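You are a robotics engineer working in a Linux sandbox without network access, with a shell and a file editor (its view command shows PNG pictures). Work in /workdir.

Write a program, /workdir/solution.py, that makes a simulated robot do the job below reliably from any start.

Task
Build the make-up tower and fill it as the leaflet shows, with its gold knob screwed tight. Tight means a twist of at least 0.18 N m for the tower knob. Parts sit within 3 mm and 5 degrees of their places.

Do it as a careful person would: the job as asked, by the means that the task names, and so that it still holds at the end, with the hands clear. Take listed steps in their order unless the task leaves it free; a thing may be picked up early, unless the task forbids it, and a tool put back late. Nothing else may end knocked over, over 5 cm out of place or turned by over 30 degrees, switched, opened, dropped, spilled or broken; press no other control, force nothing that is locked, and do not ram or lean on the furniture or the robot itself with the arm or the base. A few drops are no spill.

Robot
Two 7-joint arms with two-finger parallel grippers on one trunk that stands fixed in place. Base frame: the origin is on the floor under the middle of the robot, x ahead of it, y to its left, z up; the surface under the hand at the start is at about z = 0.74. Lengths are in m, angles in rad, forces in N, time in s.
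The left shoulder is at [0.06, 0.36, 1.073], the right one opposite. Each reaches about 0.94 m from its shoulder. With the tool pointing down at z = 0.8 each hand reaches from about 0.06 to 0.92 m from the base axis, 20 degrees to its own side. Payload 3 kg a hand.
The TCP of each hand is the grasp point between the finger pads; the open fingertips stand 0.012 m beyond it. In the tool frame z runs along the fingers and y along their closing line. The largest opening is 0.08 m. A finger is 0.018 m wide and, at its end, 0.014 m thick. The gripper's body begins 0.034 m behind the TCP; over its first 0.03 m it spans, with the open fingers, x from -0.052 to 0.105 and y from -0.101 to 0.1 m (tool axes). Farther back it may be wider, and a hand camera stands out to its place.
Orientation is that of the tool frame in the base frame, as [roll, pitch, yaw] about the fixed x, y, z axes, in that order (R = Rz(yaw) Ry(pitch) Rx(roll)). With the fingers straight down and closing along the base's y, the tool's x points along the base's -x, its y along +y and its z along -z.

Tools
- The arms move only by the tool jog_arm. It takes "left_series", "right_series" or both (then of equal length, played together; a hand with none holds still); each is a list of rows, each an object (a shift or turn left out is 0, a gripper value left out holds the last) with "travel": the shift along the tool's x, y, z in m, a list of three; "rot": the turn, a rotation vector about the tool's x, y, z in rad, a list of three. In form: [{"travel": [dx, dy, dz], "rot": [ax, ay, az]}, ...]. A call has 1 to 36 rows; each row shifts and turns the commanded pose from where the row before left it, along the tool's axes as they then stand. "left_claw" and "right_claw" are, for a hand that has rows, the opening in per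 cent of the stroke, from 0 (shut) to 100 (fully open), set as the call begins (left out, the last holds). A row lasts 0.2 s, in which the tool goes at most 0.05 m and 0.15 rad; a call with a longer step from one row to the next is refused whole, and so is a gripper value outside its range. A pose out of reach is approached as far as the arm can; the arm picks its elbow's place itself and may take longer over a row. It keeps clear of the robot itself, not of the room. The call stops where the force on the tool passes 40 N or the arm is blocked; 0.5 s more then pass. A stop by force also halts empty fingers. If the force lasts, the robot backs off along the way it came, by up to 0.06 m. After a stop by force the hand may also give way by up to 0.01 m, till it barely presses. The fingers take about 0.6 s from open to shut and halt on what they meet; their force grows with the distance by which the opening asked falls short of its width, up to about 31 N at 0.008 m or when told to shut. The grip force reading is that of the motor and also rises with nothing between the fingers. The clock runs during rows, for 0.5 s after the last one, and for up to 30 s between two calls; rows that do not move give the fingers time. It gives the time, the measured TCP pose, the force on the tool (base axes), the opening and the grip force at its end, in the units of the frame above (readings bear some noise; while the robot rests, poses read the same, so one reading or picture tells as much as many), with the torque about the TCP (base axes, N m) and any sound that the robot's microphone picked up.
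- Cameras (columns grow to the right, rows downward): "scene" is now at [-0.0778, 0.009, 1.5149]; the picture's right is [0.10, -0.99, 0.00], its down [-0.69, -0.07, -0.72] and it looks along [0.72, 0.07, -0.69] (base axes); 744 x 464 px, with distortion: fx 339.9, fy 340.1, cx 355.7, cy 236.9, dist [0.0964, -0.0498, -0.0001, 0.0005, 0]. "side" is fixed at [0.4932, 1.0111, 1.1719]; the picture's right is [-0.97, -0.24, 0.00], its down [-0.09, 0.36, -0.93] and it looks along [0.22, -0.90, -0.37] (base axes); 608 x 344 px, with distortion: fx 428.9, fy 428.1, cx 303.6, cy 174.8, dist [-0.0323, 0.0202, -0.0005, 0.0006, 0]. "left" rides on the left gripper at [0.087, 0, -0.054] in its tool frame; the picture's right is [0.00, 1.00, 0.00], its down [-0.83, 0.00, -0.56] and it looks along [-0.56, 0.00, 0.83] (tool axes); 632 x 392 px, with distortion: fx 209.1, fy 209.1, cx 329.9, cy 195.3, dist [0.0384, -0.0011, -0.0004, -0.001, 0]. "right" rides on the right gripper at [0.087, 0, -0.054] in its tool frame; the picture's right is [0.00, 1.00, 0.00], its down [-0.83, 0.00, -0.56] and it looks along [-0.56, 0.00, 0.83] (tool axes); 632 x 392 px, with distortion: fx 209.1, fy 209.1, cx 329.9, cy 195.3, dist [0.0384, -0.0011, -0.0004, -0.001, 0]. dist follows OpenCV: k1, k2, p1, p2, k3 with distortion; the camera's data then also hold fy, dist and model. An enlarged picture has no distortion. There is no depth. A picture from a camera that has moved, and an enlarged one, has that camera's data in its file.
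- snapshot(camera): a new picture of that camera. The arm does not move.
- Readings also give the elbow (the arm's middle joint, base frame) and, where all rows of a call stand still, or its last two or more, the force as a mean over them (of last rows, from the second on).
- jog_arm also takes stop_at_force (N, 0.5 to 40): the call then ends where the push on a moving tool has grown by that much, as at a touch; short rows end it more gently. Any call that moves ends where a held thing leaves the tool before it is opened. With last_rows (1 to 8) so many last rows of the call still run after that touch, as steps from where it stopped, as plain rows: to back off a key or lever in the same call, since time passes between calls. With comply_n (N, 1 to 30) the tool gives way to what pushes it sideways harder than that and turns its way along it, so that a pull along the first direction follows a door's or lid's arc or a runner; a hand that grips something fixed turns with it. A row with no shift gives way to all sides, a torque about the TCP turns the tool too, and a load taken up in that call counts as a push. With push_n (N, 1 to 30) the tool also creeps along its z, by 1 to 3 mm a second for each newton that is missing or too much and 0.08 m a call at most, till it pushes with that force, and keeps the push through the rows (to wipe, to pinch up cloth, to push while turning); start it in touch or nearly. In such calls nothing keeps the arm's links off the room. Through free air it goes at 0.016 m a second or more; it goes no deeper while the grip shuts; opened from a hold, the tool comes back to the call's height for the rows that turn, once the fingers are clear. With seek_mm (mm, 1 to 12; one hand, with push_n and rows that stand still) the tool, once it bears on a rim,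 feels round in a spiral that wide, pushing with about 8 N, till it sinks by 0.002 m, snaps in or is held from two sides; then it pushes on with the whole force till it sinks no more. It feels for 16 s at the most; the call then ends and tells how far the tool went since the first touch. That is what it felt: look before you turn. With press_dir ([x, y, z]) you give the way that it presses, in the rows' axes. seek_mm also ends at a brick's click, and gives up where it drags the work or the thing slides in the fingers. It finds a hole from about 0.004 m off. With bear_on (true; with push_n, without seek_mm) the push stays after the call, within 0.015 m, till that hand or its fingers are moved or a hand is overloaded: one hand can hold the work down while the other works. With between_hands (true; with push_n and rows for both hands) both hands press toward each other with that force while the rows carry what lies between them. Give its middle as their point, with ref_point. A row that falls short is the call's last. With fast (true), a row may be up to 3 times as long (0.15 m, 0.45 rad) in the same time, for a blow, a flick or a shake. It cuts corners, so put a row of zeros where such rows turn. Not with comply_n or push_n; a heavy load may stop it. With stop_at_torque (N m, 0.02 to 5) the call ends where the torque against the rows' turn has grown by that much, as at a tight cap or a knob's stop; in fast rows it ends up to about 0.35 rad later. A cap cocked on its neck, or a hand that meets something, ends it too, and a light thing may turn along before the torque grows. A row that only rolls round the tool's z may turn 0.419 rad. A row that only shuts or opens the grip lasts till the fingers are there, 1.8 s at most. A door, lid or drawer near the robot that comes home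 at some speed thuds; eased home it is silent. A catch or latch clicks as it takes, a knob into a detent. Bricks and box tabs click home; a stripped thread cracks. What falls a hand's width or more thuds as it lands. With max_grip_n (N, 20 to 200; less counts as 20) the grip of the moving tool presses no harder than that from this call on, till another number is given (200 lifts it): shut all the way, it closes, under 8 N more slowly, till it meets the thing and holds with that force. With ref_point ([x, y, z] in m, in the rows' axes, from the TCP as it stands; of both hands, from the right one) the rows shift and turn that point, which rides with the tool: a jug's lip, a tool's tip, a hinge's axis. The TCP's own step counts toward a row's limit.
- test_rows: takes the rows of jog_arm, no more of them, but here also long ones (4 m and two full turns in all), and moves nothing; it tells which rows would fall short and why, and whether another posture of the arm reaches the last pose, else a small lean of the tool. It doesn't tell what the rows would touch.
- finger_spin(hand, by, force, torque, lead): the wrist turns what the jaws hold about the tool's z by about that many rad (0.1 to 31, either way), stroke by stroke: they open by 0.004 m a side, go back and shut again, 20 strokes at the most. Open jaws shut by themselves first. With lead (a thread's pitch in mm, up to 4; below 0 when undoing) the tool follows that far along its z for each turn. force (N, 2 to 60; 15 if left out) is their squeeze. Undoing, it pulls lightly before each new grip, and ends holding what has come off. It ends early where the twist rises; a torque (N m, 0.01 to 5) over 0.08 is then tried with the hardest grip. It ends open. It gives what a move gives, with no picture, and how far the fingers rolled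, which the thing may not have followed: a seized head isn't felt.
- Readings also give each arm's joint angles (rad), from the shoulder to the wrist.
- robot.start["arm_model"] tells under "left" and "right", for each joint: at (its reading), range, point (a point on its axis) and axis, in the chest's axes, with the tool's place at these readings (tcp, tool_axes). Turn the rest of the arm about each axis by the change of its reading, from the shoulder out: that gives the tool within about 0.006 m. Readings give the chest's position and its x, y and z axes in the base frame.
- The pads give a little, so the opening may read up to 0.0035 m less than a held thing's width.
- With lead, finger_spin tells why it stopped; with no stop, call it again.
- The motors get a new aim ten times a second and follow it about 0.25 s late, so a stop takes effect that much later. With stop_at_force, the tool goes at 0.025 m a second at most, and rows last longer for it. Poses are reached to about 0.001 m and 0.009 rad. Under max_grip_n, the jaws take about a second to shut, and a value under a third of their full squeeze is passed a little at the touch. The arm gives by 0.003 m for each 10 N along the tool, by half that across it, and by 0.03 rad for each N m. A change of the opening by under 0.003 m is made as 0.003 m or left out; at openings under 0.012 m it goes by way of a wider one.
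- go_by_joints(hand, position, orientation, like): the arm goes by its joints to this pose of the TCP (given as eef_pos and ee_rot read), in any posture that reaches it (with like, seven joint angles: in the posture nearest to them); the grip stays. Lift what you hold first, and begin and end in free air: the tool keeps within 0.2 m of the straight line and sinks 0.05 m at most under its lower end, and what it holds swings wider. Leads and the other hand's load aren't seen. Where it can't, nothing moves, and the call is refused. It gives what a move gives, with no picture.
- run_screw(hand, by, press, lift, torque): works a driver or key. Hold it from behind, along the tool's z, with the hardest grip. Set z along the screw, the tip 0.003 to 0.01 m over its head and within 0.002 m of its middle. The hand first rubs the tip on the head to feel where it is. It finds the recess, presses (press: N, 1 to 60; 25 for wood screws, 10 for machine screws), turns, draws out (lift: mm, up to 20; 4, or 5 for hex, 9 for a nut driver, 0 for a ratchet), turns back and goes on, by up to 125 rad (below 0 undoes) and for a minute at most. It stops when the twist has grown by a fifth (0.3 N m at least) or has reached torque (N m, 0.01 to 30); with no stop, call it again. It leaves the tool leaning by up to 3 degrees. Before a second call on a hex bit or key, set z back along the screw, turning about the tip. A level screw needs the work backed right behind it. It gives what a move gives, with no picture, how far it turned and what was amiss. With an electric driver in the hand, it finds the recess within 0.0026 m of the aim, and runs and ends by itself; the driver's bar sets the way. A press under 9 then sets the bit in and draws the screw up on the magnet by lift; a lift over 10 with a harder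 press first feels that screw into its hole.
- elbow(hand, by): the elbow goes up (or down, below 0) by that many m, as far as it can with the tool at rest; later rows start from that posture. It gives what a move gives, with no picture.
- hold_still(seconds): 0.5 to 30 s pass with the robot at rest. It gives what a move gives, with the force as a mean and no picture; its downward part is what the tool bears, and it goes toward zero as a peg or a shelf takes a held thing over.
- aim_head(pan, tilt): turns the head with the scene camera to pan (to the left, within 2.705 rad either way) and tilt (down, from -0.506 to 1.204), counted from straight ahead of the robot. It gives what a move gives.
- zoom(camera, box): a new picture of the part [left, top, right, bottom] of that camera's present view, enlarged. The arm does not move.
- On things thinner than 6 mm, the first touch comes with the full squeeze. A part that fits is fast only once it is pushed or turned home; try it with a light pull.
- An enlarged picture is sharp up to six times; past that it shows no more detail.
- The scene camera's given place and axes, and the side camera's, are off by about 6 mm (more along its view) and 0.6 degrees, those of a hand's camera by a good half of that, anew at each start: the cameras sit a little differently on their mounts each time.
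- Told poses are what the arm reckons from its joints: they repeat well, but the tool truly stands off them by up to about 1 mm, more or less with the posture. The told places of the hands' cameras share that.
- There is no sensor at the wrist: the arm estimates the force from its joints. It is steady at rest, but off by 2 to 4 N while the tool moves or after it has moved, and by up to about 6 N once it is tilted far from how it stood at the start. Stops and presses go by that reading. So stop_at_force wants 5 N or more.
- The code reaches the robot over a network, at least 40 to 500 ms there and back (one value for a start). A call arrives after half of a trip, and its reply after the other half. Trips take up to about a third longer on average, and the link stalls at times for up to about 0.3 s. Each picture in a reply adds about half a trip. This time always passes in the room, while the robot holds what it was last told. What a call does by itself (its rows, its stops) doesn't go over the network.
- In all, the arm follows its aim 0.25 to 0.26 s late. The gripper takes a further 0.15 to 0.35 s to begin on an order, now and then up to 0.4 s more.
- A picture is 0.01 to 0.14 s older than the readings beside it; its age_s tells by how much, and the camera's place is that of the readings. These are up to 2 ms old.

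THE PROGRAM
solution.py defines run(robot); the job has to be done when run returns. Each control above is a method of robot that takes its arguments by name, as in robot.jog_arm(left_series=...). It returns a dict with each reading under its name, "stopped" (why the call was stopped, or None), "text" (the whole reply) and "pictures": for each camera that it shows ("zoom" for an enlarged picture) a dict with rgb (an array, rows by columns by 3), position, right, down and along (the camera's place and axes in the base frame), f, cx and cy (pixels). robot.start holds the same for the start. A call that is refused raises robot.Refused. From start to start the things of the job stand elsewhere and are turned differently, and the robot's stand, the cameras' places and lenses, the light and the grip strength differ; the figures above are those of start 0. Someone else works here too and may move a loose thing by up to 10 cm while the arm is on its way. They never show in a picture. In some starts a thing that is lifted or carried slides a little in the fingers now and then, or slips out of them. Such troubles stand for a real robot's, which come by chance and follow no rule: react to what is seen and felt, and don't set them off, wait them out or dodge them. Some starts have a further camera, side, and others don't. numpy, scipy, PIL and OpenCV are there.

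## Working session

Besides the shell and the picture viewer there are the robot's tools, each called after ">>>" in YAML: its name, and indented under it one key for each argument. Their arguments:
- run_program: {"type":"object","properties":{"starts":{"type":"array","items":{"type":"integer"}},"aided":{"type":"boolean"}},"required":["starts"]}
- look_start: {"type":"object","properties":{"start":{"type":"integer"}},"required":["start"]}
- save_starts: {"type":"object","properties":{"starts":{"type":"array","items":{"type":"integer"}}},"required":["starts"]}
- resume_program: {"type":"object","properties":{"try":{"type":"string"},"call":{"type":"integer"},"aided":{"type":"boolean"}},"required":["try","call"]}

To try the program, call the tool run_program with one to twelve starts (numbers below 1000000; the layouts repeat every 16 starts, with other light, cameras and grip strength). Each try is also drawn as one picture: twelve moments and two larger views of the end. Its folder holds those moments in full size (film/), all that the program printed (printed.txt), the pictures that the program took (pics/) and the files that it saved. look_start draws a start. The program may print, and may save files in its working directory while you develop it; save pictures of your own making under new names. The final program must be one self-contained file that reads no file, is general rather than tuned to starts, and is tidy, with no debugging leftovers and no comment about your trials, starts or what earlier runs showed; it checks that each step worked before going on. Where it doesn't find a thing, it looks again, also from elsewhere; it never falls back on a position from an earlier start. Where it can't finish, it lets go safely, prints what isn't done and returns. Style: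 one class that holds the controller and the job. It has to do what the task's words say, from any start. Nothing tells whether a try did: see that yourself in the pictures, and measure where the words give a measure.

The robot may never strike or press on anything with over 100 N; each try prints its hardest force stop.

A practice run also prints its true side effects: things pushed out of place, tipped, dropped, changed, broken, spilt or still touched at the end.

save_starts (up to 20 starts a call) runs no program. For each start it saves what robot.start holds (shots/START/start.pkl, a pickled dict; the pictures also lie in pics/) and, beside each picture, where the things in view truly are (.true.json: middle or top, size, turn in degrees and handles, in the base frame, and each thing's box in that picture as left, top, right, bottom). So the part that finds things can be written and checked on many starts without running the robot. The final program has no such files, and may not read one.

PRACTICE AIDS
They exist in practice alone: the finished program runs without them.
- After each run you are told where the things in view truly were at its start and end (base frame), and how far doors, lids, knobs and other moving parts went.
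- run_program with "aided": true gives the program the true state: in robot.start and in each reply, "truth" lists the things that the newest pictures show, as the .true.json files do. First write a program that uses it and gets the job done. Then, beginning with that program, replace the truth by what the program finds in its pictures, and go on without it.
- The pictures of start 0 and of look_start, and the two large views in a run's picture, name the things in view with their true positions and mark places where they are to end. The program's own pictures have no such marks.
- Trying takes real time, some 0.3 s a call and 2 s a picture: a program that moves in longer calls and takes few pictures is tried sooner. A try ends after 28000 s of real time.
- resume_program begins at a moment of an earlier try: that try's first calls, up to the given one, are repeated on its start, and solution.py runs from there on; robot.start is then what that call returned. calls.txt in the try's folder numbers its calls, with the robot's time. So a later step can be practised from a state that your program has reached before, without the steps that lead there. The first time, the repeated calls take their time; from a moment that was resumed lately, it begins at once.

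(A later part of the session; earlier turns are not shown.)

```bash
cd /workdir && cat src/d_job.py
```

```text
# ------------------------------------------------------------------ the job

ROWS_PER_CALL = 36
FULL_OPENING = 80.0
ARM_PLAY = np.array([0.4, 0.4, 0.5, 0.005, 0.005, 0.005])
PAD_BOX = (180, 220, 480, 380)
OVERVIEW_BOXES = [(0, 62, 350, 278), (282, 62, 632, 278)]

# Poses of the left hand as x, y, z and yaw; the right hand's are their mirror images.
PARKED = (440, 380, 1150, 0)
LOOKOUTS = [(580, 300, 1120, 0), (730, 200, 1080, -QUARTER), (720, 160, 1080, -3.0), (680, 450, 1080, 0)]
# The sides from which a camera is shown a thing: yaw, tilt, greatest distance from the shoulder,
# height over the thing's foot, and how far the hand stands back if the thing is tall.
SIDES = [(0, 0.3, 700, 180, 130), (0, 0, 760, 150, 0), (-QUARTER, 0, 770, 150, 130), (-3.1, -0.35, 800, 160, 130)]

KNOB_PITCH = 1.25
KNOB_TORQUE = 0.3
MOST_SETBACKS_IN_A_ROW = 10
MOST_TAKES_IN_A_ROW = 25


def station_of(hand, station):
    x, y, z, yaw = station
    return pose_of((x, hand.side * y, z), tool_axes(hand.side * yaw))


class Setback(Exception):
    """A step did not work out; the job goes on from a new look at the table."""


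class TowerBuilder:
    """Holds the robot, what is known of the table, and the steps of the job."""

    def __init__(self, robot):
        self.robot = robot
        self.hands = [Record(name=name, side=side, part=None, hold=None, grip=None, offset=np.zeros(3), calibrated=False)
                      for name, side in (('left', 1), ('right', -1))]
        self.note(robot.start)
        for hand in self.hands:
            hand.aim = hand.tool
            hand.lens = lens = robot.start['pictures'][hand.name]
            axes = Rotation.from_matrix(np.array([lens['right'], lens['down'], lens['along']]).T).as_matrix()
            hand.mount = hand.told_mount = inverse(hand.tool) @ pose_of(1000 * np.array(lens['position']), axes)
            hand.easy_joints = list(robot.start[hand.name + '_joint angles'])
            hand.shoulder = 1000 * np.add(robot.start['chest position'], robot.start['arm_model'][hand.name]['point'][0])
        self.loose, self.tower = [], []
        self.table, self.free_cells, self.foreign = None, None, np.zeros((0, 6))
        self.tried_takes, self.suspect, self.hindrance = [], None, None
        self.lost_at, self.searched = {}, {kind: [] for kind in HOLDS}
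        self.margins, self.tiers_are_square, self.tower_has_moved = USUAL_MARGINS, False, False

    # -------------------------------------------------------------- moving

    def note(self, reply):
        self.reply, self.at_rest = reply, False
        for hand in self.hands:
            axes = Rotation.from_euler('xyz', reply[hand.name + '_ee_rot']).as_matrix()
            hand.tool = pose_of(1000 * np.array(reply[hand.name + '_eef_pos']) - hand.offset, axes)
            hand.gap, hand.elbow = 1000 * reply[hand.name + '_finger_gap'], 1000 * np.array(reply[hand.name + '_elbow'])

    def jog(self, hand, poses, opening=None, **options):
        """Takes the tool through the poses, a row for each. Tells whether nothing stopped it."""
        if opening is not None:
            options[hand.name + '_claw'] = 100 * opening / FULL_OPENING
        for first in range(0, len(poses), ROWS_PER_CALL):
            batch = poses[first:first + ROWS_PER_CALL]
            steps = [inverse(before) @ after for before, after in zip([hand.aim, *batch], batch)]
            rows = [{'travel': (step[:3, 3] / 1000).tolist(), 'rot': vector_of(step[:3, :3]).tolist()} for step in steps]
            self.note(self.robot.jog_arm(**{hand.name + '_series': rows}, **options))
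            DEV.jog(self, hand, batch[-1], len(rows), options)  #DEV
            self.hindrance = self.reply['stopped'] or ('out of reach' if 'out of reach' in self.reply['text'] else None)
            hand.aim = hand.tool if self.hindrance else batch[-1]
            self.check_hold()
            if self.hindrance:
                return False
        return True

    def check_hold(self):
        told_lost = 'left the tool' in (self.reply['stopped'] or '')
        for hand in self.hands:
            if hand.part and (told_lost or hand.gap < 0.4 * hand.hold.width):
                part, hand.part = hand.part, None
                self.lost_at[part.kind], self.searched[part.kind] = hand.tool[:3, 3], []
                raise Setback(f'the {part.kind} has slipped out of the fingers')

    def move(self, hand, waypoints, row_shift=ROW_SHIFT, **options):
        """Goes straight from waypoint to waypoint, slowing down at each."""
        poses = [hand.aim]
        for waypoint in waypoints:
            poses += paced(hand, [poses[-1], waypoint], row_shift)
        return self.jog(hand, poses[1:], **options)

    def set_opening(self, hand, opening, **options):
        self.jog(hand, [hand.aim], opening, **options)

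    def rest(self):
        """Lets the arms come to rest, and allows for where they stand off their aims by more than their play."""
        if not self.at_rest:
            self.note(self.robot.hold_still(seconds=0.5))
            self.at_rest = True
            self.check_hold()
            for hand in self.hands:
                error = inverse(hand.aim) @ hand.tool
                error = np.r_[error[:3, 3], vector_of(error[:3, :3])]
                hand.aim = twisted(hand.aim, error - np.clip(error, -ARM_PLAY, ARM_PLAY))

    def travel(self, hand, goal, opening=None):
        """Goes to the goal or as near above it as is safe. A shoulder that has swung round, where its
        joints would run into their stops, is first turned back."""
        joints = self.reply[hand.name + '_joint angles']
        if max(abs(joints[0]), abs(joints[2])) > 1.7:
            self.cross(hand, station_of(hand, LOOKOUTS[0]))
            self.note(self.robot.go_by_joints(hand=hand.name, position=list(self.reply[hand.name + '_eef_pos']),
                                              orientation=list(self.reply[hand.name + '_ee_rot']), like=hand.easy_joints))
            DEV.say('NOTE unwound', hand.name, np.array(joints), np.array(self.reply[hand.name + '_joint angles']), self.reply['stopped'])  #DEV
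            hand.aim = hand.tool
            self.check_hold()
        self.cross(hand, goal, opening)

    def cross(self, hand, goal, opening=None):
        """Goes up and across, over all that is in the way. If it is stopped, it goes back the way it came."""
        points = [hand_points(gap, 12) for gap in {hand.gap, opening or hand.gap}]
        if hand.part:
            points += [apply(hand.grip, hand.part.model.hull), apply(hand.grip, hand.part.model.skin[:, :3])]
        still_out = [kind for kind in HOLDS if sum(part.kind == kind for part in self.tower) < COUNTS[kind]]
        floor = TABLE_Z + 12 + max((MODELS[kind].height for kind in still_out), default=0)
        way = way_over(hand, goal, np.vstack(points), self.walls(), floor)
        pace = CARRYING_SHIFT if hand.part else ROW_SHIFT
        rising = paced(hand, [hand.aim, way[0]], min(pace, 30)) if distance(hand.aim, way[0]) > 1 else []
        if not self.jog(hand, rising + paced(hand, way, pace), opening):
            hindrance, passed = self.hindrance, np.argmin([rows_needed(hand, hand.aim, pose) for pose in way])
            if passed:
                self.jog(hand, paced(hand, [hand.aim, *way[passed - 1::-1]], pace))
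            self.raise_elbow(hand)
            raise Setback(f'the {hand.name} hand was stopped on its way: {hindrance}')
        if distance(hand.tool, way[-1]) > 15 or angle_between(hand.tool, way[-1]) > 0.1:
            raise Setback(f'the {hand.name} hand fell short')
        self.raise_elbow(hand)

    def raise_elbow(self, hand):
        """Brings back up an elbow that has drifted sideways, where it could meet a wall."""
        x, y, _ = wrist_of(hand, hand.tool)[0] - hand.shoulder
        if abs((hand.elbow - hand.shoulder)[:2] @ [-y, x]) > 60 * np.hypot(x, y):
            DEV.elbow(self, hand, 'before')  #DEV
            self.note(self.robot.elbow(hand=hand.name, by=0.2))
            DEV.elbow(self, hand, 'after')  #DEV

    def lower(self, hand, goal):
        """Goes over the goal and then down to it, feeling for anything in the way."""
        above = shifted(goal, UP * max(0, hand.aim[2, 3] - goal[2, 3]))
        if not self.move(hand, [above, goal], 12, stop_at_force=9):
            raise Setback(f'the {hand.name} hand was stopped on its way down: {self.hindrance}')

    def go_to_station(self, hand, station):
        goal = station_of(hand, station)
        if distance(hand.tool, goal) > 20:
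            self.travel(hand, goal, None if hand.part else FULL_OPENING)

    def make_way_for(self, hand):
        for other in self.hands:
            if other is not hand:
                self.go_to_station(other, PARKED)

    # -------------------------------------------------------------- looking

    def zoom(self, hand, box):
        picture = self.robot.zoom(camera=hand.name, box=[float(side) for side in box])['pictures']['zoom']
        return make_view(picture, hand)

    def look(self, hand, points):
        """An enlarged picture of these points."""
        self.rest()
        seen = apply(inverse(hand.tool @ hand.mount), points)
        rays = np.clip(seen[:, :2] / np.maximum(seen[:, 2:], 5), -1.6, 1.6)
        lens = hand.lens
        pixels = rays * (1 + lens['dist'][0] * (rays ** 2).sum(1, keepdims=True)) * lens['f'] + [lens['cx'], lens['cy']]
        size = np.array(lens['rgb'].shape[1::-1])
        low, high = np.clip([pixels.min(0) - 8, pixels.max(0) + 8], 0, size)
        half = np.maximum(high - low, size / 6) / 2
        middle = np.clip((low + high) / 2, half, size - half)
        return self.zoom(hand, [*(middle - half), *(middle + half)])

    def look_at(self, hand, thing):
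        return self.look(hand, apply(thing.pose, thing.model.hull))

    def overview(self, lookout):
        """Views of the table from the empty hands; they take turns at the lookouts that lie close together."""
        views = []
        for hand in [hand for hand in self.hands if not hand.part]:
            for other in sorted(self.hands, key=lambda other: other.side * other.tool[1, 3]):
                self.go_to_station(other, lookout if other is hand or lookout is LOOKOUTS[0] and not other.part else PARKED)
            self.rest()
            views += [self.zoom(hand, box) for box in OVERVIEW_BOXES]
        return views

    def things(self, but=None):
        return [thing for thing in self.tower + self.loose if thing is not but]

    def in_sight(self, but=None):
        """All things that can hide others, with those in the hands."""
        held = [make_thing(hand.part.kind, hand.tool @ hand.grip) for hand in self.hands if hand.part not in (None, but)]
        return self.things(but) + held

    def walls(self, but=None):
        return np.vstack([uprights(self.things(but)), self.foreign])

    def part(self, kind):
        """The tower's part of this kind."""
        return next(part for part in self.tower if part.kind == kind)

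    def move_thing(self, thing, pose):
        """Gives a thing a new pose, along with all that it carries in the tower."""
        motion, moved = pose @ inverse(thing.pose), [thing]
        for part in self.tower:
            if part.parent in moved:
                moved.append(part)
        for part in moved:
            part.pose = motion @ part.pose

    def refit(self, thing, views, freedom, reaches=(6, 3, 2, 1.2, 0.7, 0.5), turns=(0,)):
        """Fits a thing anew, beginning at each of these turns about its axis."""
        freedom = np.array(freedom) * [1, 1, 1, 1, 1, shows_turn(thing)]
        starts = [thing.pose @ pose_of(rotation=about_z(turn)) for turn in turns]
        fit = best_supported(fit_edges(thing.model, start, views, self.in_sight(thing), freedom, reaches)
                             for start in starts)
        DEV.fit(self, 'refit', thing, views, fit)  #DEV
        if fit.support < 0.3 or fit.count < 15:
            raise Setback(f'the {thing.kind} is not where it was')
        self.move_thing(thing, fit.pose)

    def follow_tower(self, guide, goal, view, freedom, reaches=(6, 3, 2, 1.2, 0.7, 0.5)):
        """Fits the tower anew by its guide, unless the held part hides that. Gives where the goal then is."""
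        place = inverse(guide.pose) @ goal
        if len(edge_samples(view, guide.model, guide.pose, self.in_sight(guide))[0]) > 60:
            self.refit(guide, [view], freedom, reaches)
        return guide.pose @ place

    def check_surroundings(self, hand, spot):
        """Makes sure that nothing has been moved near the spot."""
        view = self.look(hand, spot + lattice((-170, 0, 170), (-170, 0, 170), [0]))
        for thing in self.loose:
            if thing.kind != 'rack' and np.linalg.norm((thing.pose[:3, 3] - spot)[:2]) < 240:
                others = self.in_sight(thing)
                DEV.around(thing, colour_match(thing, [view], others))  #DEV
                if (colour_match(thing, [view], others) < -0.4
                        and fit_edges(thing.model, thing.pose, [view], others, STANDING_STILL, (2, 1.2)).support < 0.55):
                    raise Setback(f'a {thing.kind} has been moved')

    def circle_round(self, hand, points, tall=False):
        """Views of these points from several sides."""
        self.make_way_for(hand)
        x, y, _ = points.mean(0) - hand.shoulder
        bearing, foot, views = np.arctan2(y, x), max(points[:, 2].min(), TABLE_Z), []
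        for yaw, tilt, farthest, height, back in SIDES:
            spot = [x, y] - polar(back * tall, bearing + hand.side * yaw)
            spot = hand.shoulder[:2] + spot * min(1, farthest / np.linalg.norm(spot))
            self.travel(hand, pose_of((*spot, foot + height), tool_axes(bearing + hand.side * yaw, tilt)))
            views.append(self.look(hand, points))
        return views

    def distances_from_shoulders(self, spots):
        return np.array([np.linalg.norm((spots - hand.shoulder)[:, :2], axis=1) for hand in self.hands])

    def hand_near(self, spot):
        return min(self.hands, key=lambda hand: np.linalg.norm(spot - hand.shoulder))

    # -------------------------------------------------------------- finding the parts

    def calibrate(self):
        """Finds how the hands' cameras sit on their mounts, from their own pads and from the base."""
        views = self.overview(LOOKOUTS[0])
        for hand in self.hands:
            if not hand.calibrated:
                hand.pads = [self.zoom(hand, PAD_BOX)]
                rough_mount(hand, hand.pads)
                hand.table_colour = table_colour([view for view in views if view.hand is hand])
        shape = MODELS['base']
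        places = likely_places(shape, stances_of(shape), views, self.masks(views), 1)
        if not places:
            raise Setback('the base is not to be seen')
        pose = fit_any_turn(shape, places[0], views, []).pose
        for hand in self.hands:
            if not hand.calibrated:
< truncated lines 286-635 >
...2, 3] - goal[2, 3]
        DEV.press(self, hand, goal)  #DEV
        if hand.tool[2, 3] > hand.aim[2, 3] + 1:
            self.move(hand, [shifted(hand.aim, UP * (hand.tool - hand.aim)[2, 3])])
        return proud

    def release(self, hand):
        """Lets go of the held part, which counts as loose until it is seen in its place."""
        part = hand.part
        part.pose = hand.tool @ hand.grip
        hand.part = None
        self.set_opening(hand, hand.hold.opening)
        self.loose.append(part)
        return part

    def put_on_table(self, hand, goal):
        self.bring(hand, goal, 14 if shows_edge_only(hand.part, hand.hold) else 5)
        self.press(hand, goal, 15)
        part = self.release(hand)
        self.travel(hand, hand.aim)
        if has_fallen(part) or hand.hold in FALLEN_HOLDS[part.kind]:
            self.examine_anew(part)
        else:
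            part.pose = on_table(part.pose)
            self.refit(part, [self.look_at(hand, part)], STANDING)

    def put_in_tower(self, hand, goal, step):
        """Pushes the held part home, lets go of it and checks how it sits."""
        guide = self.part(step.parent)
        if step.kind != 'knob' or distance(hand.part.pose, goal) > step.proud:
            goal = self.push_home(hand, self.bring(hand, goal, step.hover, guide), step, guide)
        if step.kind == 'knob':
            self.screw_tight(hand)
        part = self.release(hand)
        self.travel(hand, hand.aim)
        part.pose = goal
        self.refit(part, [self.look_at(hand, part), *self.side_views(hand, part, hand.aim)], SEATED, (2, 1.2, 0.7, 0.5))
        if not sits_at(part, goal):
            raise Setback(f'the {step.kind} does not sit in its place')
        if 'tier' not in step.kind:
            part.pose = goal
        self.join(part, guide)

    def push_home(self, hand, goal, step, guide):
        """Tries a few times to push the held part into its place. One that keeps stopping
        part of the way in is home as well, but has slid in the fingers."""
        for tries_left in (2, 1, 0):
            if self.press(hand, goal, step.beyond) < (step.proud if tries_left else max(step.proud, step.depth - 3)):
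                return goal
            self.move(hand, [shifted(goal, UP * step.hover) @ inverse(hand.grip)], 10)
            goal = self.aim(hand, goal, step.hover, guide)
        raise Setback(f'the {step.kind} does not go into its place')

    def join(self, part, parent):
        """Counts a loose part as a part of the tower."""
        self.loose.remove(part)
        self.tower.append(part)
        part.parent, self.tried_takes, self.suspect, self.margins = parent, [], None, USUAL_MARGINS

    def screw_tight(self, hand):
        """Screws the held knob down until it takes the torque."""
        for _ in range(5):
            self.note(self.robot.finger_spin(hand=hand.name, by=25, force=25, torque=KNOB_TORQUE, lead=KNOB_PITCH))
            hand.aim = hand.tool
            DEV.say('spin', hand.tool[:3, 3], hand.gap, self.reply['text'][self.reply['text'].find('fingers rolled'):].replace(chr(10),' | '))  #DEV
            if self.reply['stopped']:
                break
        if 'torque' not in (self.reply['stopped'] or ''):
            self.release(hand)
            raise Setback('the knob does not come tight')

    def measure_tower(self):
        """Fits the base and the tiers anew, from several sides. Gives the views."""
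        points = np.vstack([apply(part.pose, part.model.hull) for part in self.tower])
        views = self.circle_round(self.hand_near(points.mean(0)), points, tall=True)
        for part in self.tower:
            if part.kind in ('base', 'large tier', 'small tier'):
                self.refit(part, views, TWISTED, (2, 2, 1.2, 0.7, 0.5), np.linspace(-0.14, 0.14, 9))
        DEV.say('NOTE twists', np.degrees(self.twists()), 'base', self.part('base').pose[:3, 3], np.degrees(heading(self.part('base').pose)))  #DEV
        self.tower_has_moved = False
        return views

    def twists(self):
        """How far each tier is turned against the base."""
        return np.array([wrap(heading(part.pose) - heading(self.tower[0].pose), QUARTER)
                         for part in self.tower if 'tier' in part.kind])

    def square_tiers(self):
        """Tightening the knob turns the tiers within the play of their pegs; this turns them back by the top post."""
        tier = self.part('small tier')
        for _ in range(3):
            self.measure_tower()
            if np.abs(self.twists()).max() < 0.035:
                break
            plan = self.plan(tier, [tier.pose])
            if plan.cost == np.inf:
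                break
            hand = plan.hand
            self.make_way_for(hand)
            self.travel(hand, plan.take @ plan.grip, plan.hold.opening)
            self.lower(hand, plan.take @ plan.grip)
            self.set_opening(hand, 0, max_grip_n=plan.hold.squeeze)
            turn_back = plan.take @ pose_of(rotation=about_z(-self.twists().mean())) @ inverse(plan.take)
            self.jog(hand, between(hand, hand.aim, turn_back @ hand.aim, [0.25, 0.5, 0.75, 1]))
            self.set_opening(hand, plan.hold.opening)
            self.move_thing(self.part('large tier'), turn_back @ self.part('large tier').pose)
        self.tiers_are_square = True

    # -------------------------------------------------------------- the leaflet's steps

    def put_aside(self, thing, keep_clear=()):
        """Stands a thing on a free spot within easy reach. Tells whether there was a way to."""
        plan = self.plan(thing, self.free_spots(thing, keep_clear), fetching=True)
        if plan.cost < np.inf:
            self.carry_to_table(plan)
        return plan.cost < np.inf

    def carry_to_table(self, plan):
        if plan.hold in (PINCH, RAKE):
            self.drag(plan)
        else:
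            self.pick(plan)
            self.put_on_table(plan.hand, plan.put)
        self.suspect = None

    def put_down(self, hand):
        """Sets the held part down on a free spot, from where it is taken anew."""
        part, grip, walls = hand.part, inverse(hand.grip), self.walls()
        part.pose = hand.tool @ hand.grip
        ways = [Record(goal=goal, cost=cost + awkwardness(hand, goal @ grip, hand.hold.points, walls))
                for cost, goals in settings_down(part, hand.hold, grip, self.free_spots(part)) for goal in goals]
        if any(way.cost < np.inf for way in ways):
            self.make_way_for(hand)
            self.put_on_table(hand, min(ways, key=lambda way: way.cost).goal)
            self.suspect = None
        else:
            self.put_back(hand)

    def put_back(self, hand):
        """Lowers the held part where it was taken, till it bears on something, and lets go of it."""
        self.make_way_for(hand)
        self.travel(hand, hand.taken_at)
        self.lower(hand, shifted(hand.taken_at, UP * 20))
        self.press(hand, hand.taken_at @ hand.grip)
        self.suspect = self.release(hand)
        self.travel(hand, hand.aim)

    def clear_lanes(self, thing, goals, keep_clear, fetching=False):
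        """Puts aside a part that keeps the hands from taking a thing to one of the goals; once even tight
        margins do not do, that may be one out of the tower. Tells whether it could."""
        movable = [other for other in self.loose if other is not thing and other.kind not in ('rack', 'divider')]
        if self.margins is TIGHT_MARGINS:
            movable += [part for part in self.tower if COUNTS[part.kind] > 1]
        movable.sort(key=lambda other: min(distance(other.pose, pose) for pose in [thing.pose, *goals]))
        plans = (self.plan(thing, goals, fetching, movable[:count]) for count in (1, 2, 3, 4, 6, 9))
        plan = next((plan for plan in plans if plan.cost < np.inf), None)
        if not plan:
            return False
        tools = [pose @ plan.grip for pose in (plan.take, plan.put)]
        points = np.vstack([arm_points(plan.hand, tool, plan.hold.points) for tool in tools])
        lanes = [[*tool[:2, 3], *wrist_of(plan.hand, tool)[0][:2], 110, TABLE_Z] for tool in tools]
        cleared = any(self.put_aside(other, [*keep_clear, *lanes]) for other in movable
                      if clearance(points, uprights([other])) < self.margins.room)
        if cleared and has_fallen(thing):
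            self.examine_anew(thing)
        return cleared

    def clear_way(self, thing, goals):
        """Puts aside something that keeps a thing from the goals, or that thing itself. Tells whether it could."""
        keep_clear = [[*pose[:2, 3], *pose[:2, 3], 130, TABLE_Z] for pose in (thing.pose, *goals)]
        return (self.clear_lanes(thing, goals, keep_clear) or self.put_aside(thing, keep_clear)
                or self.clear_lanes(thing, self.free_spots(thing), keep_clear, fetching=True))

    def prepare(self, things, goals, fetching=False):
        """A plan that takes one of the things to one of the goals. First moves what makes that
        impossible; where nothing can be moved, the hands make do with tight margins."""
        for _ in range(8):
            plan = min((self.plan(thing, goals, fetching) for thing in things), key=lambda plan: plan.cost)
            if plan.cost < np.inf:
                return plan
            if not any(self.clear_way(thing, goals) for thing in things):
                if self.margins is TIGHT_MARGINS:
                    break
                self.margins = TIGHT_MARGINS
        raise Setback(f'there is no way to take the {things[0].kind} to its place')

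    def set_base(self):
        """Clears a work place and stands the base there."""
        base = self.loose_of('base')[0]
        place, in_the_way = self.choose_work_place(base)
        DEV.say('work place', place[:3, 3], [thing.kind for thing in in_the_way])  #DEV
        for thing in in_the_way:
            spots = self.free_spots(thing, [uprights([make_thing('base', place)])])
            self.carry_to_table(self.prepare([thing], spots, fetching=True))
        self.carry_to_table(self.prepare([base], [place]))
        self.join(base, None)

    def loose_of(self, kind):
        things = [thing for thing in self.loose if thing.kind == kind]
        if not things:
            raise Setback(f'no {kind} is to be seen')
        return things

    def open_places(self, step):
        places = [self.part(step.parent).pose @ place for place in step.places]
        return [place for place in places
                if not any(part.kind == step.kind and distance(part.pose, place) < 20 for part in self.tower)]

    def lies_on_tower(self, thing):
        return distance(thing.pose, self.tower[0].pose) < 200 and thing.pose[2, 3] > TABLE_Z + 10

    def add(self, step):
        """Brings one more part of a step into the tower, or first stands up one that has fallen."""
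        things, places = self.loose_of(step.kind), self.open_places(step)
        seated = [thing for thing, place in product(things, places) if step.kind != 'knob' and sits_at(thing, place)]
        standing = [thing for thing in things if not has_fallen(thing)]
        fallen = [thing for thing in self.loose if has_fallen(thing) and (thing in things or self.lies_on_tower(thing))]
        if seated:
            self.join(seated[0], self.part(step.parent))
        elif not standing:
            self.carry_to_table(self.prepare(things[:1], self.free_spots(things[0])))
        elif not any(self.put_aside(thing) for thing in fallen):
            plan = self.prepare(list(filter(self.lies_on_tower, standing)) or standing, places)
            self.pick(plan)
            self.put_in_tower(plan.hand, plan.put, step)

    def inspect(self):
        """Checks that the finished tower shows all its parts, and takes those that it does not for loose again."""
        views = self.measure_tower()
        DEV.say('NOTE inspect', ' '.join(f'{part.kind[:3]}{100 * colour_match(part, views, self.things(part)):.0f}' for part in self.tower))  #DEV
        for part in self.tower:
            if COUNTS[part.kind] > 1 and colour_match(part, views, self.things(part)) < -0.42:
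                self.tower.remove(part)
                self.loose.append(part)
                raise Setback(f'a {part.kind} has left its place')

    def work(self):
        if not all(hand.calibrated for hand in self.hands):
            self.calibrate()
        for hand in self.hands:
            if hand.part:
                self.glance_round()
                self.put_down(hand)
        self.survey()
        if not self.tower:
            self.set_base()
        elif self.tower_has_moved:
            self.measure_tower()
        while step := next(filter(self.open_places, STEPS), None):
            if step.kind == 'lipstick' and not self.tiers_are_square:
                self.square_tiers()
            self.add(step)
        self.inspect()

    def draw_back(self):
        """Opens the empty hands and lifts them clear of what they were about."""
        for hand in self.hands:
            if hand.hold and not hand.part:
                self.set_opening(hand, max(hand.hold.opening, min(hand.gap + 6, FULL_OPENING)))
                self.move(hand, [shifted(hand.aim, UP * np.clip(1040 - hand.aim[2, 3], 0, 100))], 25)
                hand.hold = None
        self.rest()

    def attempt(self, action):
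        """Tells whether an action went through; prints what kept it from that."""
        try:
            action()
        except (Setback, self.robot.Refused, ValueError) as setback:
            print(f'Setback: {setback}.')
            DEV.setback(self, setback)  #DEV
            return False
        return True

    def leave(self):
        """Sets down whatever is still held and parks the hands."""
        for hand, set_down in product(self.hands, (self.put_down, self.put_back)):
            if hand.part:
                self.attempt(lambda: set_down(hand))
        self.attempt(self.draw_back)
        for hand in self.hands:
            self.attempt(lambda: self.go_to_station(hand, PARKED))

    def report(self):
        lacking = {kind: COUNTS[kind] - sum(part.kind == kind for part in self.tower) for kind in HOLDS}
        faults = [f'{count} x {kind} not in place' for kind, count in lacking.items() if count]
        if not faults and np.abs(self.twists()).max() > np.radians(5):
            faults.append('the tiers are turned against the base')
        print('Not done: ' + ', '.join(faults) + '.' if faults else 'The tower is built and filled, and its knob is tight.')

    def build(self):
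        setbacks, most_parts = 0, 0
        while setbacks < MOST_SETBACKS_IN_A_ROW and not self.attempt(self.work):
            self.attempt(self.draw_back)
            setbacks = 1 if len(self.tower) > most_parts else setbacks + 1
            most_parts = max(most_parts, len(self.tower))
        self.leave()
        self.report()


def run(robot):
    DEV.begin(robot)  #DEV
    TowerBuilder(robot).build()
```

```bash
cd /workdir && sed -n 284,640p src/d_job.py
```

```text
        for hand in self.hands:
            if not hand.calibrated:
                views, rough = self.circle_round(hand, apply(pose, shape.hull)), hand.mount
                fit = best_supported(fit_mount(hand, rough, hand.pads, views, shape, start)
                                     for start in turned_starts(shape, pose))
                fit = fit_mount(hand, fit.mount, hand.pads, views, shape, fit.pose)
                DEV.say('calibrated', hand.name, fit.support, fit.pose[:3, 3], (inverse(hand.told_mount) @ hand.mount)[:3, 3])  #DEV
                if fit.support < 0.6:
                    raise Setback(f'the {hand.name} camera does not see the base where it was')
                known = any(other.calibrated for other in self.hands) and distance(pose, fit.pose) < 3
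                pose = pose_of((*(pose if known else fit.pose)[:2, 3], TABLE_Z), fit.pose[:3, :3])
                hand.calibrated, hand.offset = True, (fit.pose - pose)[:3, 3]
                hand.aim = shifted(hand.aim, -hand.offset)
                self.note(self.reply)

    def look_round(self):
        """Finds the tower and the standing parts anew, from as many lookouts as it takes. Gives the views."""
        views = []
        for lookout in LOOKOUTS:
            views += self.overview(lookout)
            remembered, self.loose = self.loose, []
            if self.tower:
                self.find_tower(views)
            self.find_standing(views, remembered)
            DEV.survey(self, views)  #DEV
            if not any(self.missing(kind) for kind in HOLDS):
                break
        return views

    def glance_round(self):
        """Looks for what has been moved while one hand is full. What the other cannot see counts as still there."""
        known, views = self.loose, self.look_round()
        for thing in known:
            if (self.missing(thing.kind) and self.has_room(thing.model, thing.pose)
                    and colour_match(thing, views, self.in_sight()) > -0.3):
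                self.loose.append(thing)

    def survey(self):
        """Finds all the parts and maps the table. What may be the suspect, the part that
        has last slipped or not been taken, gets a close look."""
        suspect, self.suspect = self.suspect, None
        trusted = [thing for thing in self.loose if thing is not suspect]
        self.loose = [thing for thing in self.loose if thing is not suspect or not has_fallen(thing)]
        views = self.look_round()
        if self.table is None:
            self.map_out(views)
        doubtful = [thing for thing in self.loose if suspect and thing.kind == suspect.kind
                    and all(distance(thing.pose, other.pose) > 7 for other in trusted if other.kind == thing.kind)]
        self.loose = [thing for thing in self.loose if thing not in doubtful]
        for thing in doubtful:
            self.examine(thing)
        for kind in HOLDS:
            if self.missing(kind):
                self.find_fallen(kind, views)
        self.map_out(views)

    def map_out(self, views):
        self.table, foreign = map_table(views, self.things())
        self.free_cells = self.table & ~foreign
        self.foreign = foreign_uprights(foreign | beyond_table_ends(self.table))
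        DEV.map(self, self.table, foreign)  #DEV

    def missing(self, kind):
        """How many parts of a kind are not accounted for."""
        return COUNTS[kind] - sum(thing.kind == kind for thing in self.in_sight())

    def find_tower(self, views):
        """Follows the tower if it has been moved."""
        base = self.tower[0]
        shape = assembly([(part.model, inverse(base.pose) @ part.pose) for part in self.tower], QUARTER)
        known, fit = (fit_edges(shape, base.pose, views, [], ON_TABLE, reaches) for reaches in ((1.2,), (3, 2, 1.2, 0.7)))
        if fit.support < 0.5:
            masks = [explained(view, []) for view in views]
            places = likely_places(shape, [pose_of(UP * TABLE_Z, base.pose[:3, :3])], views, masks, 1)
            fit = best_supported(fit_any_turn(shape, pose, views, []) for pose in [base.pose, *places])
        DEV.lines.append(f'tower {known.support:.2f} {fit.support:.2f} {distance(fit.pose, base.pose):.1f}')  #DEV
        elsewhere = distance(fit.pose, base.pose) > 4 or angle_between(fit.pose, base.pose) > 0.05
        if elsewhere and fit.support > known.support + 0.1:
            self.move_thing(base, on_table(fit.pose))
            self.tower_has_moved = True

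    def find_standing(self, views, remembered):
        """Finds the parts that stand on the table or in the rack, or still lie where they have fallen."""
        for kind in COUNTS:
            shape = self.rack_as_left(remembered) if kind == 'rack' else MODELS[kind]
            known = [thing for thing in remembered if thing.kind == kind]
            self.loose += [thing for thing in known
                           if has_fallen(thing) and colour_match(thing, views, self.in_sight()) > 0.3]
            if kind == 'divider':
                self.adopt_racked(views)
            if self.missing(kind):
                places = likely_places(shape, stances_of(shape), views, self.masks(views), self.missing(kind) + 3)
                self.adopt(kind, shape, places + [settled(thing.pose) for thing in known if not has_fallen(thing)], views)

    def find_fallen(self, kind, views):
        """Examines the spots, on the table or on other things, where the views show a kind's paints:
        first those near where such a part was lost, last those that have been examined in vain."""
        shape, walls = MODELS[kind], uprights(self.things())
        cells = MAP_CELLS[self.table.ravel() & (self.distances_from_shoulders(MAP_CELLS).min(0) < 920)]
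        tops = np.full(len(cells), TABLE_Z)
        for wall in walls:
            tops = np.maximum(tops, wall[5] * (sideways_gaps(cells, wall[None])[:, 0] < 25))
        points = np.vstack([cells[tops + shape.height / 2 + 12 > TABLE_Z + z] + UP * z for z in np.arange(3, 250, 7.0)])
        odds = 1 / (1 + np.sum((points - self.lost_at.get(kind, points))[:, :2] ** 2, axis=1) / 250 ** 2)
        for spot in self.searched[kind]:
            odds[np.linalg.norm(points - spot, axis=1) < 35] *= 0.4
        for spot in likely_spots(shape, points, odds, views, self.masks(views), self.missing(kind) + 3):
            if self.missing(kind) and not self.examine(make_thing(kind, pose_of(spot - shape.centre))):
                self.searched[kind].append(spot)

    def examine(self, thing):
        """Looks closely, from several sides, for a part that may lie in any way near its pose.
        Tells whether it is there, and then counts it as loose."""
        shape, spot, foreign = thing.model, centre_of(thing), self.foreign
        reach = np.hypot(shape.radius, shape.height / 2) + 20
        self.foreign = np.vstack([foreign, [*spot[:2], *spot[:2], reach, spot[2] + shape.height]])
        views = self.circle_round(self.hand_near(spot), spot + lattice(*[(-reach, reach)] * 3) * [1, 1, 0.5])
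        self.foreign = foreign
        self.adopt_racked(views, spot)
        if not self.missing(thing.kind):
            return True
        fit = fit_any_attitude(shape, thing.pose, views, self.in_sight())
        DEV.fallen(self, thing, views, fit)  #DEV
        there = is_convincing(fit) and fit.colour > 0.2
        if there:
            thing.pose = settled(fit.pose)
            self.loose.append(thing)
        return there

    def examine_anew(self, thing):
        """Finds how a part has come to lie after the fingers have left it."""
        self.loose.remove(thing)
        if not self.examine(thing):
            raise Setback(f'the {thing.kind} is not where it was put')

    @staticmethod
    def rack_as_left(things):
        """The model of the rack with the dividers that it held among these things."""
        racks, dividers = ([thing.pose for thing in things if thing.kind == kind] for kind in ('rack', 'divider'))
        return loaded_rack([place for place in RACK_PLACES
                            if not racks or any(distance(racks[0] @ pose_of(place), pose) < 10 for pose in dividers)])

    def masks(self, views, more=()):
        """The pixels that tell nothing about a further part."""
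        return [explained(view, [*self.in_sight(), *more]) for view in views]

    def adopt(self, kind, shape, poses, views):
        """Takes those of the poses at which the views bear a missing part out, the best first."""
        fits = [fit_any_turn(shape, pose, views, self.in_sight()) for pose in poses if self.has_room(shape, pose)]
        while fits and self.missing(kind):
            masks = self.masks(views)
            for fit in fits:
                fit.colour = colour_score(shape, fit.pose, views, masks)
            DEV.adopt(kind, fits, list(filter(is_convincing, fits)), self.missing(kind) == 1)  #DEV
            fits = sorted(filter(is_convincing, fits), key=lambda fit: fit.colour + fit.support)
            if fits:
                self.loose.append(make_thing(kind, fits.pop().pose))
            fits = [fit for fit in fits if self.has_room(shape, fit.pose)]

    def slots(self):
        """An upright divider for each of the rack's slots."""
        return [make_thing('divider', rack.pose @ pose_of(place))
                for rack in self.loose if rack.kind == 'rack' for place in RACK_PLACES]

    def adopt_racked(self, views, spot=None):
        """Finds anew the dividers that stand in the rack's slots, or in those near a spot."""
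        slots, shape, found = self.slots(), MODELS['divider'], []
        rest = [thing for thing in self.in_sight() if not any(stands_in(thing, slot.pose) for slot in slots)]
        for slot in slots:
            if spot is None or np.linalg.norm(centre_of(slot) - spot) < 80:
                self.loose = [thing for thing in self.loose if not stands_in(thing, slot.pose)]
                others = rest + [other for other in slots if other is not slot]
                masks = [explained(view, others) for view in views]
                fits = [fit_edges(shape, slot.pose @ stance, views, others, IN_SLOT, (2, 1.2, 0.7), slot.pose)
                        for stance in SLOT_STANCES]
                for fit in fits:
                    fit.colour = colour_score(shape, fit.pose, views, masks)
                DEV.lines.append('|'.join(f'{100 * fit.colour:.0f}/{100 * fit.support:.0f}' for fit in fits))  #DEV
                fits = [fit for fit in fits if fit.colour > -0.1 and fit.support > 0.68]
                found += sorted(fits, key=lambda fit: fit.support)[-1:]
        found.sort(key=lambda fit: -fit.support - fit.colour)
        self.loose += [make_thing('divider', fit.pose) for fit in found[:self.missing('divider')]]

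    def has_room(self, shape, pose):
        core = apply(pose, shape.centre + 0.6 * (shape.hull - shape.centre))
        return clearance(np.vstack([core, apply(pose, shape.centre)]), uprights(self.things())) > 0

    # -------------------------------------------------------------- choosing grips and places

    def plan(self, thing, goals, fetching=False, ignored=()):
        """The hand, the grip and the poses in which a thing is best taken and put at one of the goals."""
        walls = np.vstack([uprights([other for other in self.things(thing) if other not in ignored]), self.foreign])
        options = fallen_options(thing, goals) if has_fallen(thing) else standing_options(thing, goals, fetching)
        if fetching or has_fallen(thing):
            options += dragging_options(thing, self.hand_near(centre_of(thing)).shoulder)
        if has_fallen(thing):
            # The fingertips may come right down onto what it lies on.
            walls[walls[:, 5] < centre_of(thing)[2] + 2, 5] -= 4.5
        best = Record(cost=np.inf)
        for option, hand in product(sorted(options, key=lambda option: option.cost), self.hands):
            if option.cost >= best.cost or not option.puts:
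                continue
            points = option.hold.points
            takes = [self.trouble(hand, pose @ option.grip, points, walls) for pose in option.takes]
            if option.cost + min(takes) >= best.cost:
                continue
            puts = [self.trouble(hand, pose @ option.grip, points, walls)
                    + righting_trouble(hand, thing.model, pose, points, walls) for pose in option.puts]
            cost = option.cost + min(takes) + min(puts)
            if cost < best.cost:
                best = Record(cost=cost, thing=thing, hand=hand, hold=option.hold, grip=option.grip,
                              take=option.takes[np.argmin(takes)], put=option.puts[np.argmin(puts)])
        return best

    def trouble(self, hand, tool, points, walls):
        """What a pose costs a hand; more for each time that one like it has been tried in vain."""
        tries = sum(other is hand and distance(tool, tried) < 20 and angle_between(tool, tried) < 0.3
                    for other, tried in self.tried_takes)
        return awkwardness(hand, tool, points, walls, self.margins) + 3 * tries

    def table_room(self):
        """For each cell of the map, how far it is from the table's edge and from foreign things."""
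        cells = np.pad(self.free_cells, 1).astype(np.uint8)
        return cv2.distanceTransform(cells, cv2.DIST_L2, 5)[1:-1, 1:-1].ravel() * MAP_STEP

    def free_spots(self, thing, keep_clear=()):
        """Poses on the table, the nearest first, where a thing can stand well apart from all else."""
        margin = 120 if has_fallen(thing) and thing.model.radius < 40 else 70
        spots = MAP_CELLS[self.table_room() > thing.model.radius + margin - 25]
        gaps = sideways_gaps(spots, np.vstack([self.walls(thing), *keep_clear])).min(1) - thing.model.radius
        spots, gaps = spots[gaps > 25], gaps[gaps > 25]
        farness = self.distances_from_shoulders(spots).min(0)
        shortfall = np.maximum(0, margin - gaps) + np.maximum(0, farness - 740)
        costs = np.linalg.norm(spots - thing.pose[:3, 3], axis=1) + 5 * shortfall
        return [pose_of(spots[i]) for i in best_apart(spots, -costs, 40, 4)]

    def choose_work_place(self, base):
        """Where both hands reach all of the tower and the least has to be put aside. Gives that too."""
        spots = MAP_CELLS[self.table_room() > base.model.radius + 10]
        others = self.things(base)
        gaps = np.array([sideways_gaps(spots, uprights([thing])).min(1) for thing in others]) - base.model.radius
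        farness = self.distances_from_shoulders(spots).max(0)
        trouble = np.array([{'rack': 1000, 'large tier': 3}.get(thing.kind, 1) for thing in others])
        costs = np.maximum(0, farness - 715) / 22 + trouble @ (gaps < 22) + 0.004 * np.maximum(0, 60 - gaps).sum(0)
        best = costs.argmin()
        return pose_of(spots[best]), [thing for thing, gap in zip(others, gaps[:, best]) if gap < 22]

    # -------------------------------------------------------------- taking and placing

    def side_views(self, hand, thing, tool):
        """A view from beside this tool pose, if from there the thing shows only its edge."""
        if not shows_edge_only(thing, hand.hold):
            return []
        sides = [tool @ pose_of((0, aside, 0)) for aside in (-70, 70)]
        self.travel(hand, max(sides, key=lambda side: spare_reach(hand, side)), hand.hold.opening)
        return [self.look_at(hand, thing)]

    def close_on(self, plan):
        """Brings the fingers round a thing as planned, allowing for where it is seen to be, and shuts them."""
        hand, thing, grip = plan.hand, plan.thing, plan.grip
        DEV.plan(self, plan)  #DEV
        if len(self.tried_takes) >= MOST_TAKES_IN_A_ROW:
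            raise Setback('all these takes have brought no further part into the tower')
        thing.pose, hand.hold, opening, self.suspect = plan.take, plan.hold, plan.hold.opening, thing
        self.tried_takes.append((hand, thing.pose @ grip))
        self.make_way_for(hand)
        views = self.side_views(hand, thing, thing.pose @ grip)
        self.travel(hand, thing.pose @ grip, opening)
        self.check_surroundings(hand, thing.pose[:3, 3])
        self.refit(thing, [*views, self.look_at(hand, thing)], STANDING)
        self.lower(hand, shifted(thing.pose @ grip, UP * 2 * has_fallen(thing)))
        self.refit(thing, [*views, self.look_at(hand, thing)], STANDING_STILL, (3, 2, 1.2, 0.7, 0.5))
        if has_fallen(thing):
            self.move(hand, [shifted(thing.pose @ grip, -UP * 1.5)], 2, stop_at_force=8)
        elif distance(hand.tool, thing.pose @ grip) > 1:
            self.move(hand, [thing.pose @ grip], 5)
        self.set_opening(hand, 0, max_grip_n=plan.hold.squeeze)

    def drag(self, plan):
        """Drags a part along the table, pinched between the fingers or pressed down by them."""
        hand, thing = plan.hand, plan.thing
        self.close_on(plan)
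        if plan.hold is RAKE:
            self.move(hand, [shifted(hand.aim, -UP * 2 * RAKE_HOVER)], 2, stop_at_force=8)
        self.move(hand, [shifted(hand.aim, UP * (-1.5 if plan.hold is RAKE else 2))])
        dragged = inverse(hand.tool) @ thing.pose
        self.move(hand, [shifted(hand.aim, (plan.put - plan.take)[:3, 3])], CARRYING_SHIFT, stop_at_force=12)
        thing.pose = hand.tool @ dragged
        self.set_opening(hand, plan.hold.opening)
        self.travel(hand, hand.aim)
        self.set_opening(hand, FULL_OPENING)
        self.examine_anew(thing)

    def pick(self, plan):
        """Takes a thing as planned and notes how it sits in the fingers."""
        hand, thing = plan.hand, plan.thing
        self.close_on(plan)
        if not -(8 if thing.kind == 'pot' else 3.8) < hand.gap - plan.hold.width < 1.5:
            raise Setback(f'the fingers did not close on the {thing.kind}')
        (self.tower if thing in self.tower else self.loose).remove(thing)
        hand.part, hand.grip, hand.taken_at = thing, centred(plan.hold, inverse(hand.tool) @ thing.pose), hand.tool

    def follow_grip(self, hand, view):
        """Allows for any slide of the held part in the fingers, and tells whether the view bears its pose out.
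        They flatten a pot a little. A divider that is held by its faces shows only its edge, which tells too little."""
        part, others = hand.part, self.things()
        part.pose = hand.tool @ hand.grip
        pose = hand.tool @ np.diag([1, 0.96 if part.kind == 'pot' else 1, 1, 1]) @ hand.grip
        frame = pose_of(hand.tool[:3, 3], about_z(heading(hand.tool)))
        freedom = np.array(HELD) * [1, 1, 1, 1, 1, part.model.period > 0]
        fit = fit_edges(part.model, pose, [view], others, freedom, (1.2, 0.7, 0.5), frame)
        DEV.fit(self, 'grip', Record(**{**vars(part), 'pose': pose}), [view], fit, frame)  #DEV
        if shows_edge_only(part, hand.hold) or fit.count < 15 or fit.support > 0.85:
            return True
        starts = [(0, (10, 5, 2, 1.2, 0.7, 0.5, 0.5)), *[(slide, (1.2, 0.7, 0.5)) for slide in np.arange(-4.5, 14, 1.5)]]
        slid = best_supported(fit_edges(part.model, shifted(pose, -UP * slide), [view], others, freedom, reaches, frame)
                              for slide, reaches in starts)
        DEV.fit(self, 'slid', Record(**{**vars(part), 'pose': pose}), [view], slid, frame)  #DEV
        if slid.support > max(0.4, fit.support + 0.12):
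            hand.grip = inverse(hand.tool) @ slid.pose @ inverse(pose) @ part.pose
            DEV.say('  SLID', part.kind)  #DEV
        return slid.support > 0.4

    def bring(self, hand, goal, hover, guide=None):
        """Brings the held part to hover over its place, which moves with the guide. Gives the place."""
        self.travel(hand, goal @ inverse(hand.grip))
        self.check_surroundings(hand, goal[:3, 3])
        if guide:
            goal = self.follow_tower(guide, goal, self.look_at(hand, guide), STANDING_HIGH)
        self.follow_grip(hand, self.look(hand, apply(hand.tool @ hand.grip, hand.part.model.hull)))
        self.lower(hand, shifted(goal, UP * hover) @ inverse(hand.grip))
        return self.aim(hand, goal, hover, guide)

    def aim(self, hand, goal, hover, guide):
        """Looks at the held part and its place together and lines them up. Gives the place."""
        points = apply(hand.tool @ hand.grip, hand.part.model.hull)
        if guide:
            edges = apply(guide.pose, guide.model.edges[:, :3])
            near = np.linalg.norm((edges - goal[:3, 3])[:, :2], axis=1) < hand.part.model.radius + 45
            points = np.vstack([points, edges[near]])
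        view = self.look(hand, points)
        if not self.follow_grip(hand, view) and guide:
            raise Setback(f'the {hand.part.kind} does not sit in the fingers as it should')
        if guide:
            goal = self.follow_tower(guide, goal, view, STANDING_STILL, (2, 1.2, 0.7, 0.5))
        self.move(hand, [shifted(goal, UP * hover) @ inverse(hand.grip)], 5)
        return goal

    def press(self, hand, goal, beyond=5.0, force=10):
        """Lowers the held part till it bears. Gives how far it then stands above its place."""
        self.move(hand, [shifted(goal, -UP * beyond) @ inverse(hand.grip)], 2, stop_at_force=force)
        proud = (hand.tool @ hand.grip)[2, 3] - goal[2, 3]
        DEV.press(self, hand, goal)  #DEV
        if hand.tool[2, 3] > hand.aim[2, 3] + 1:
            self.move(hand, [shifted(hand.aim, UP * (hand.tool - hand.aim)[2, 3])])
        return proud
```

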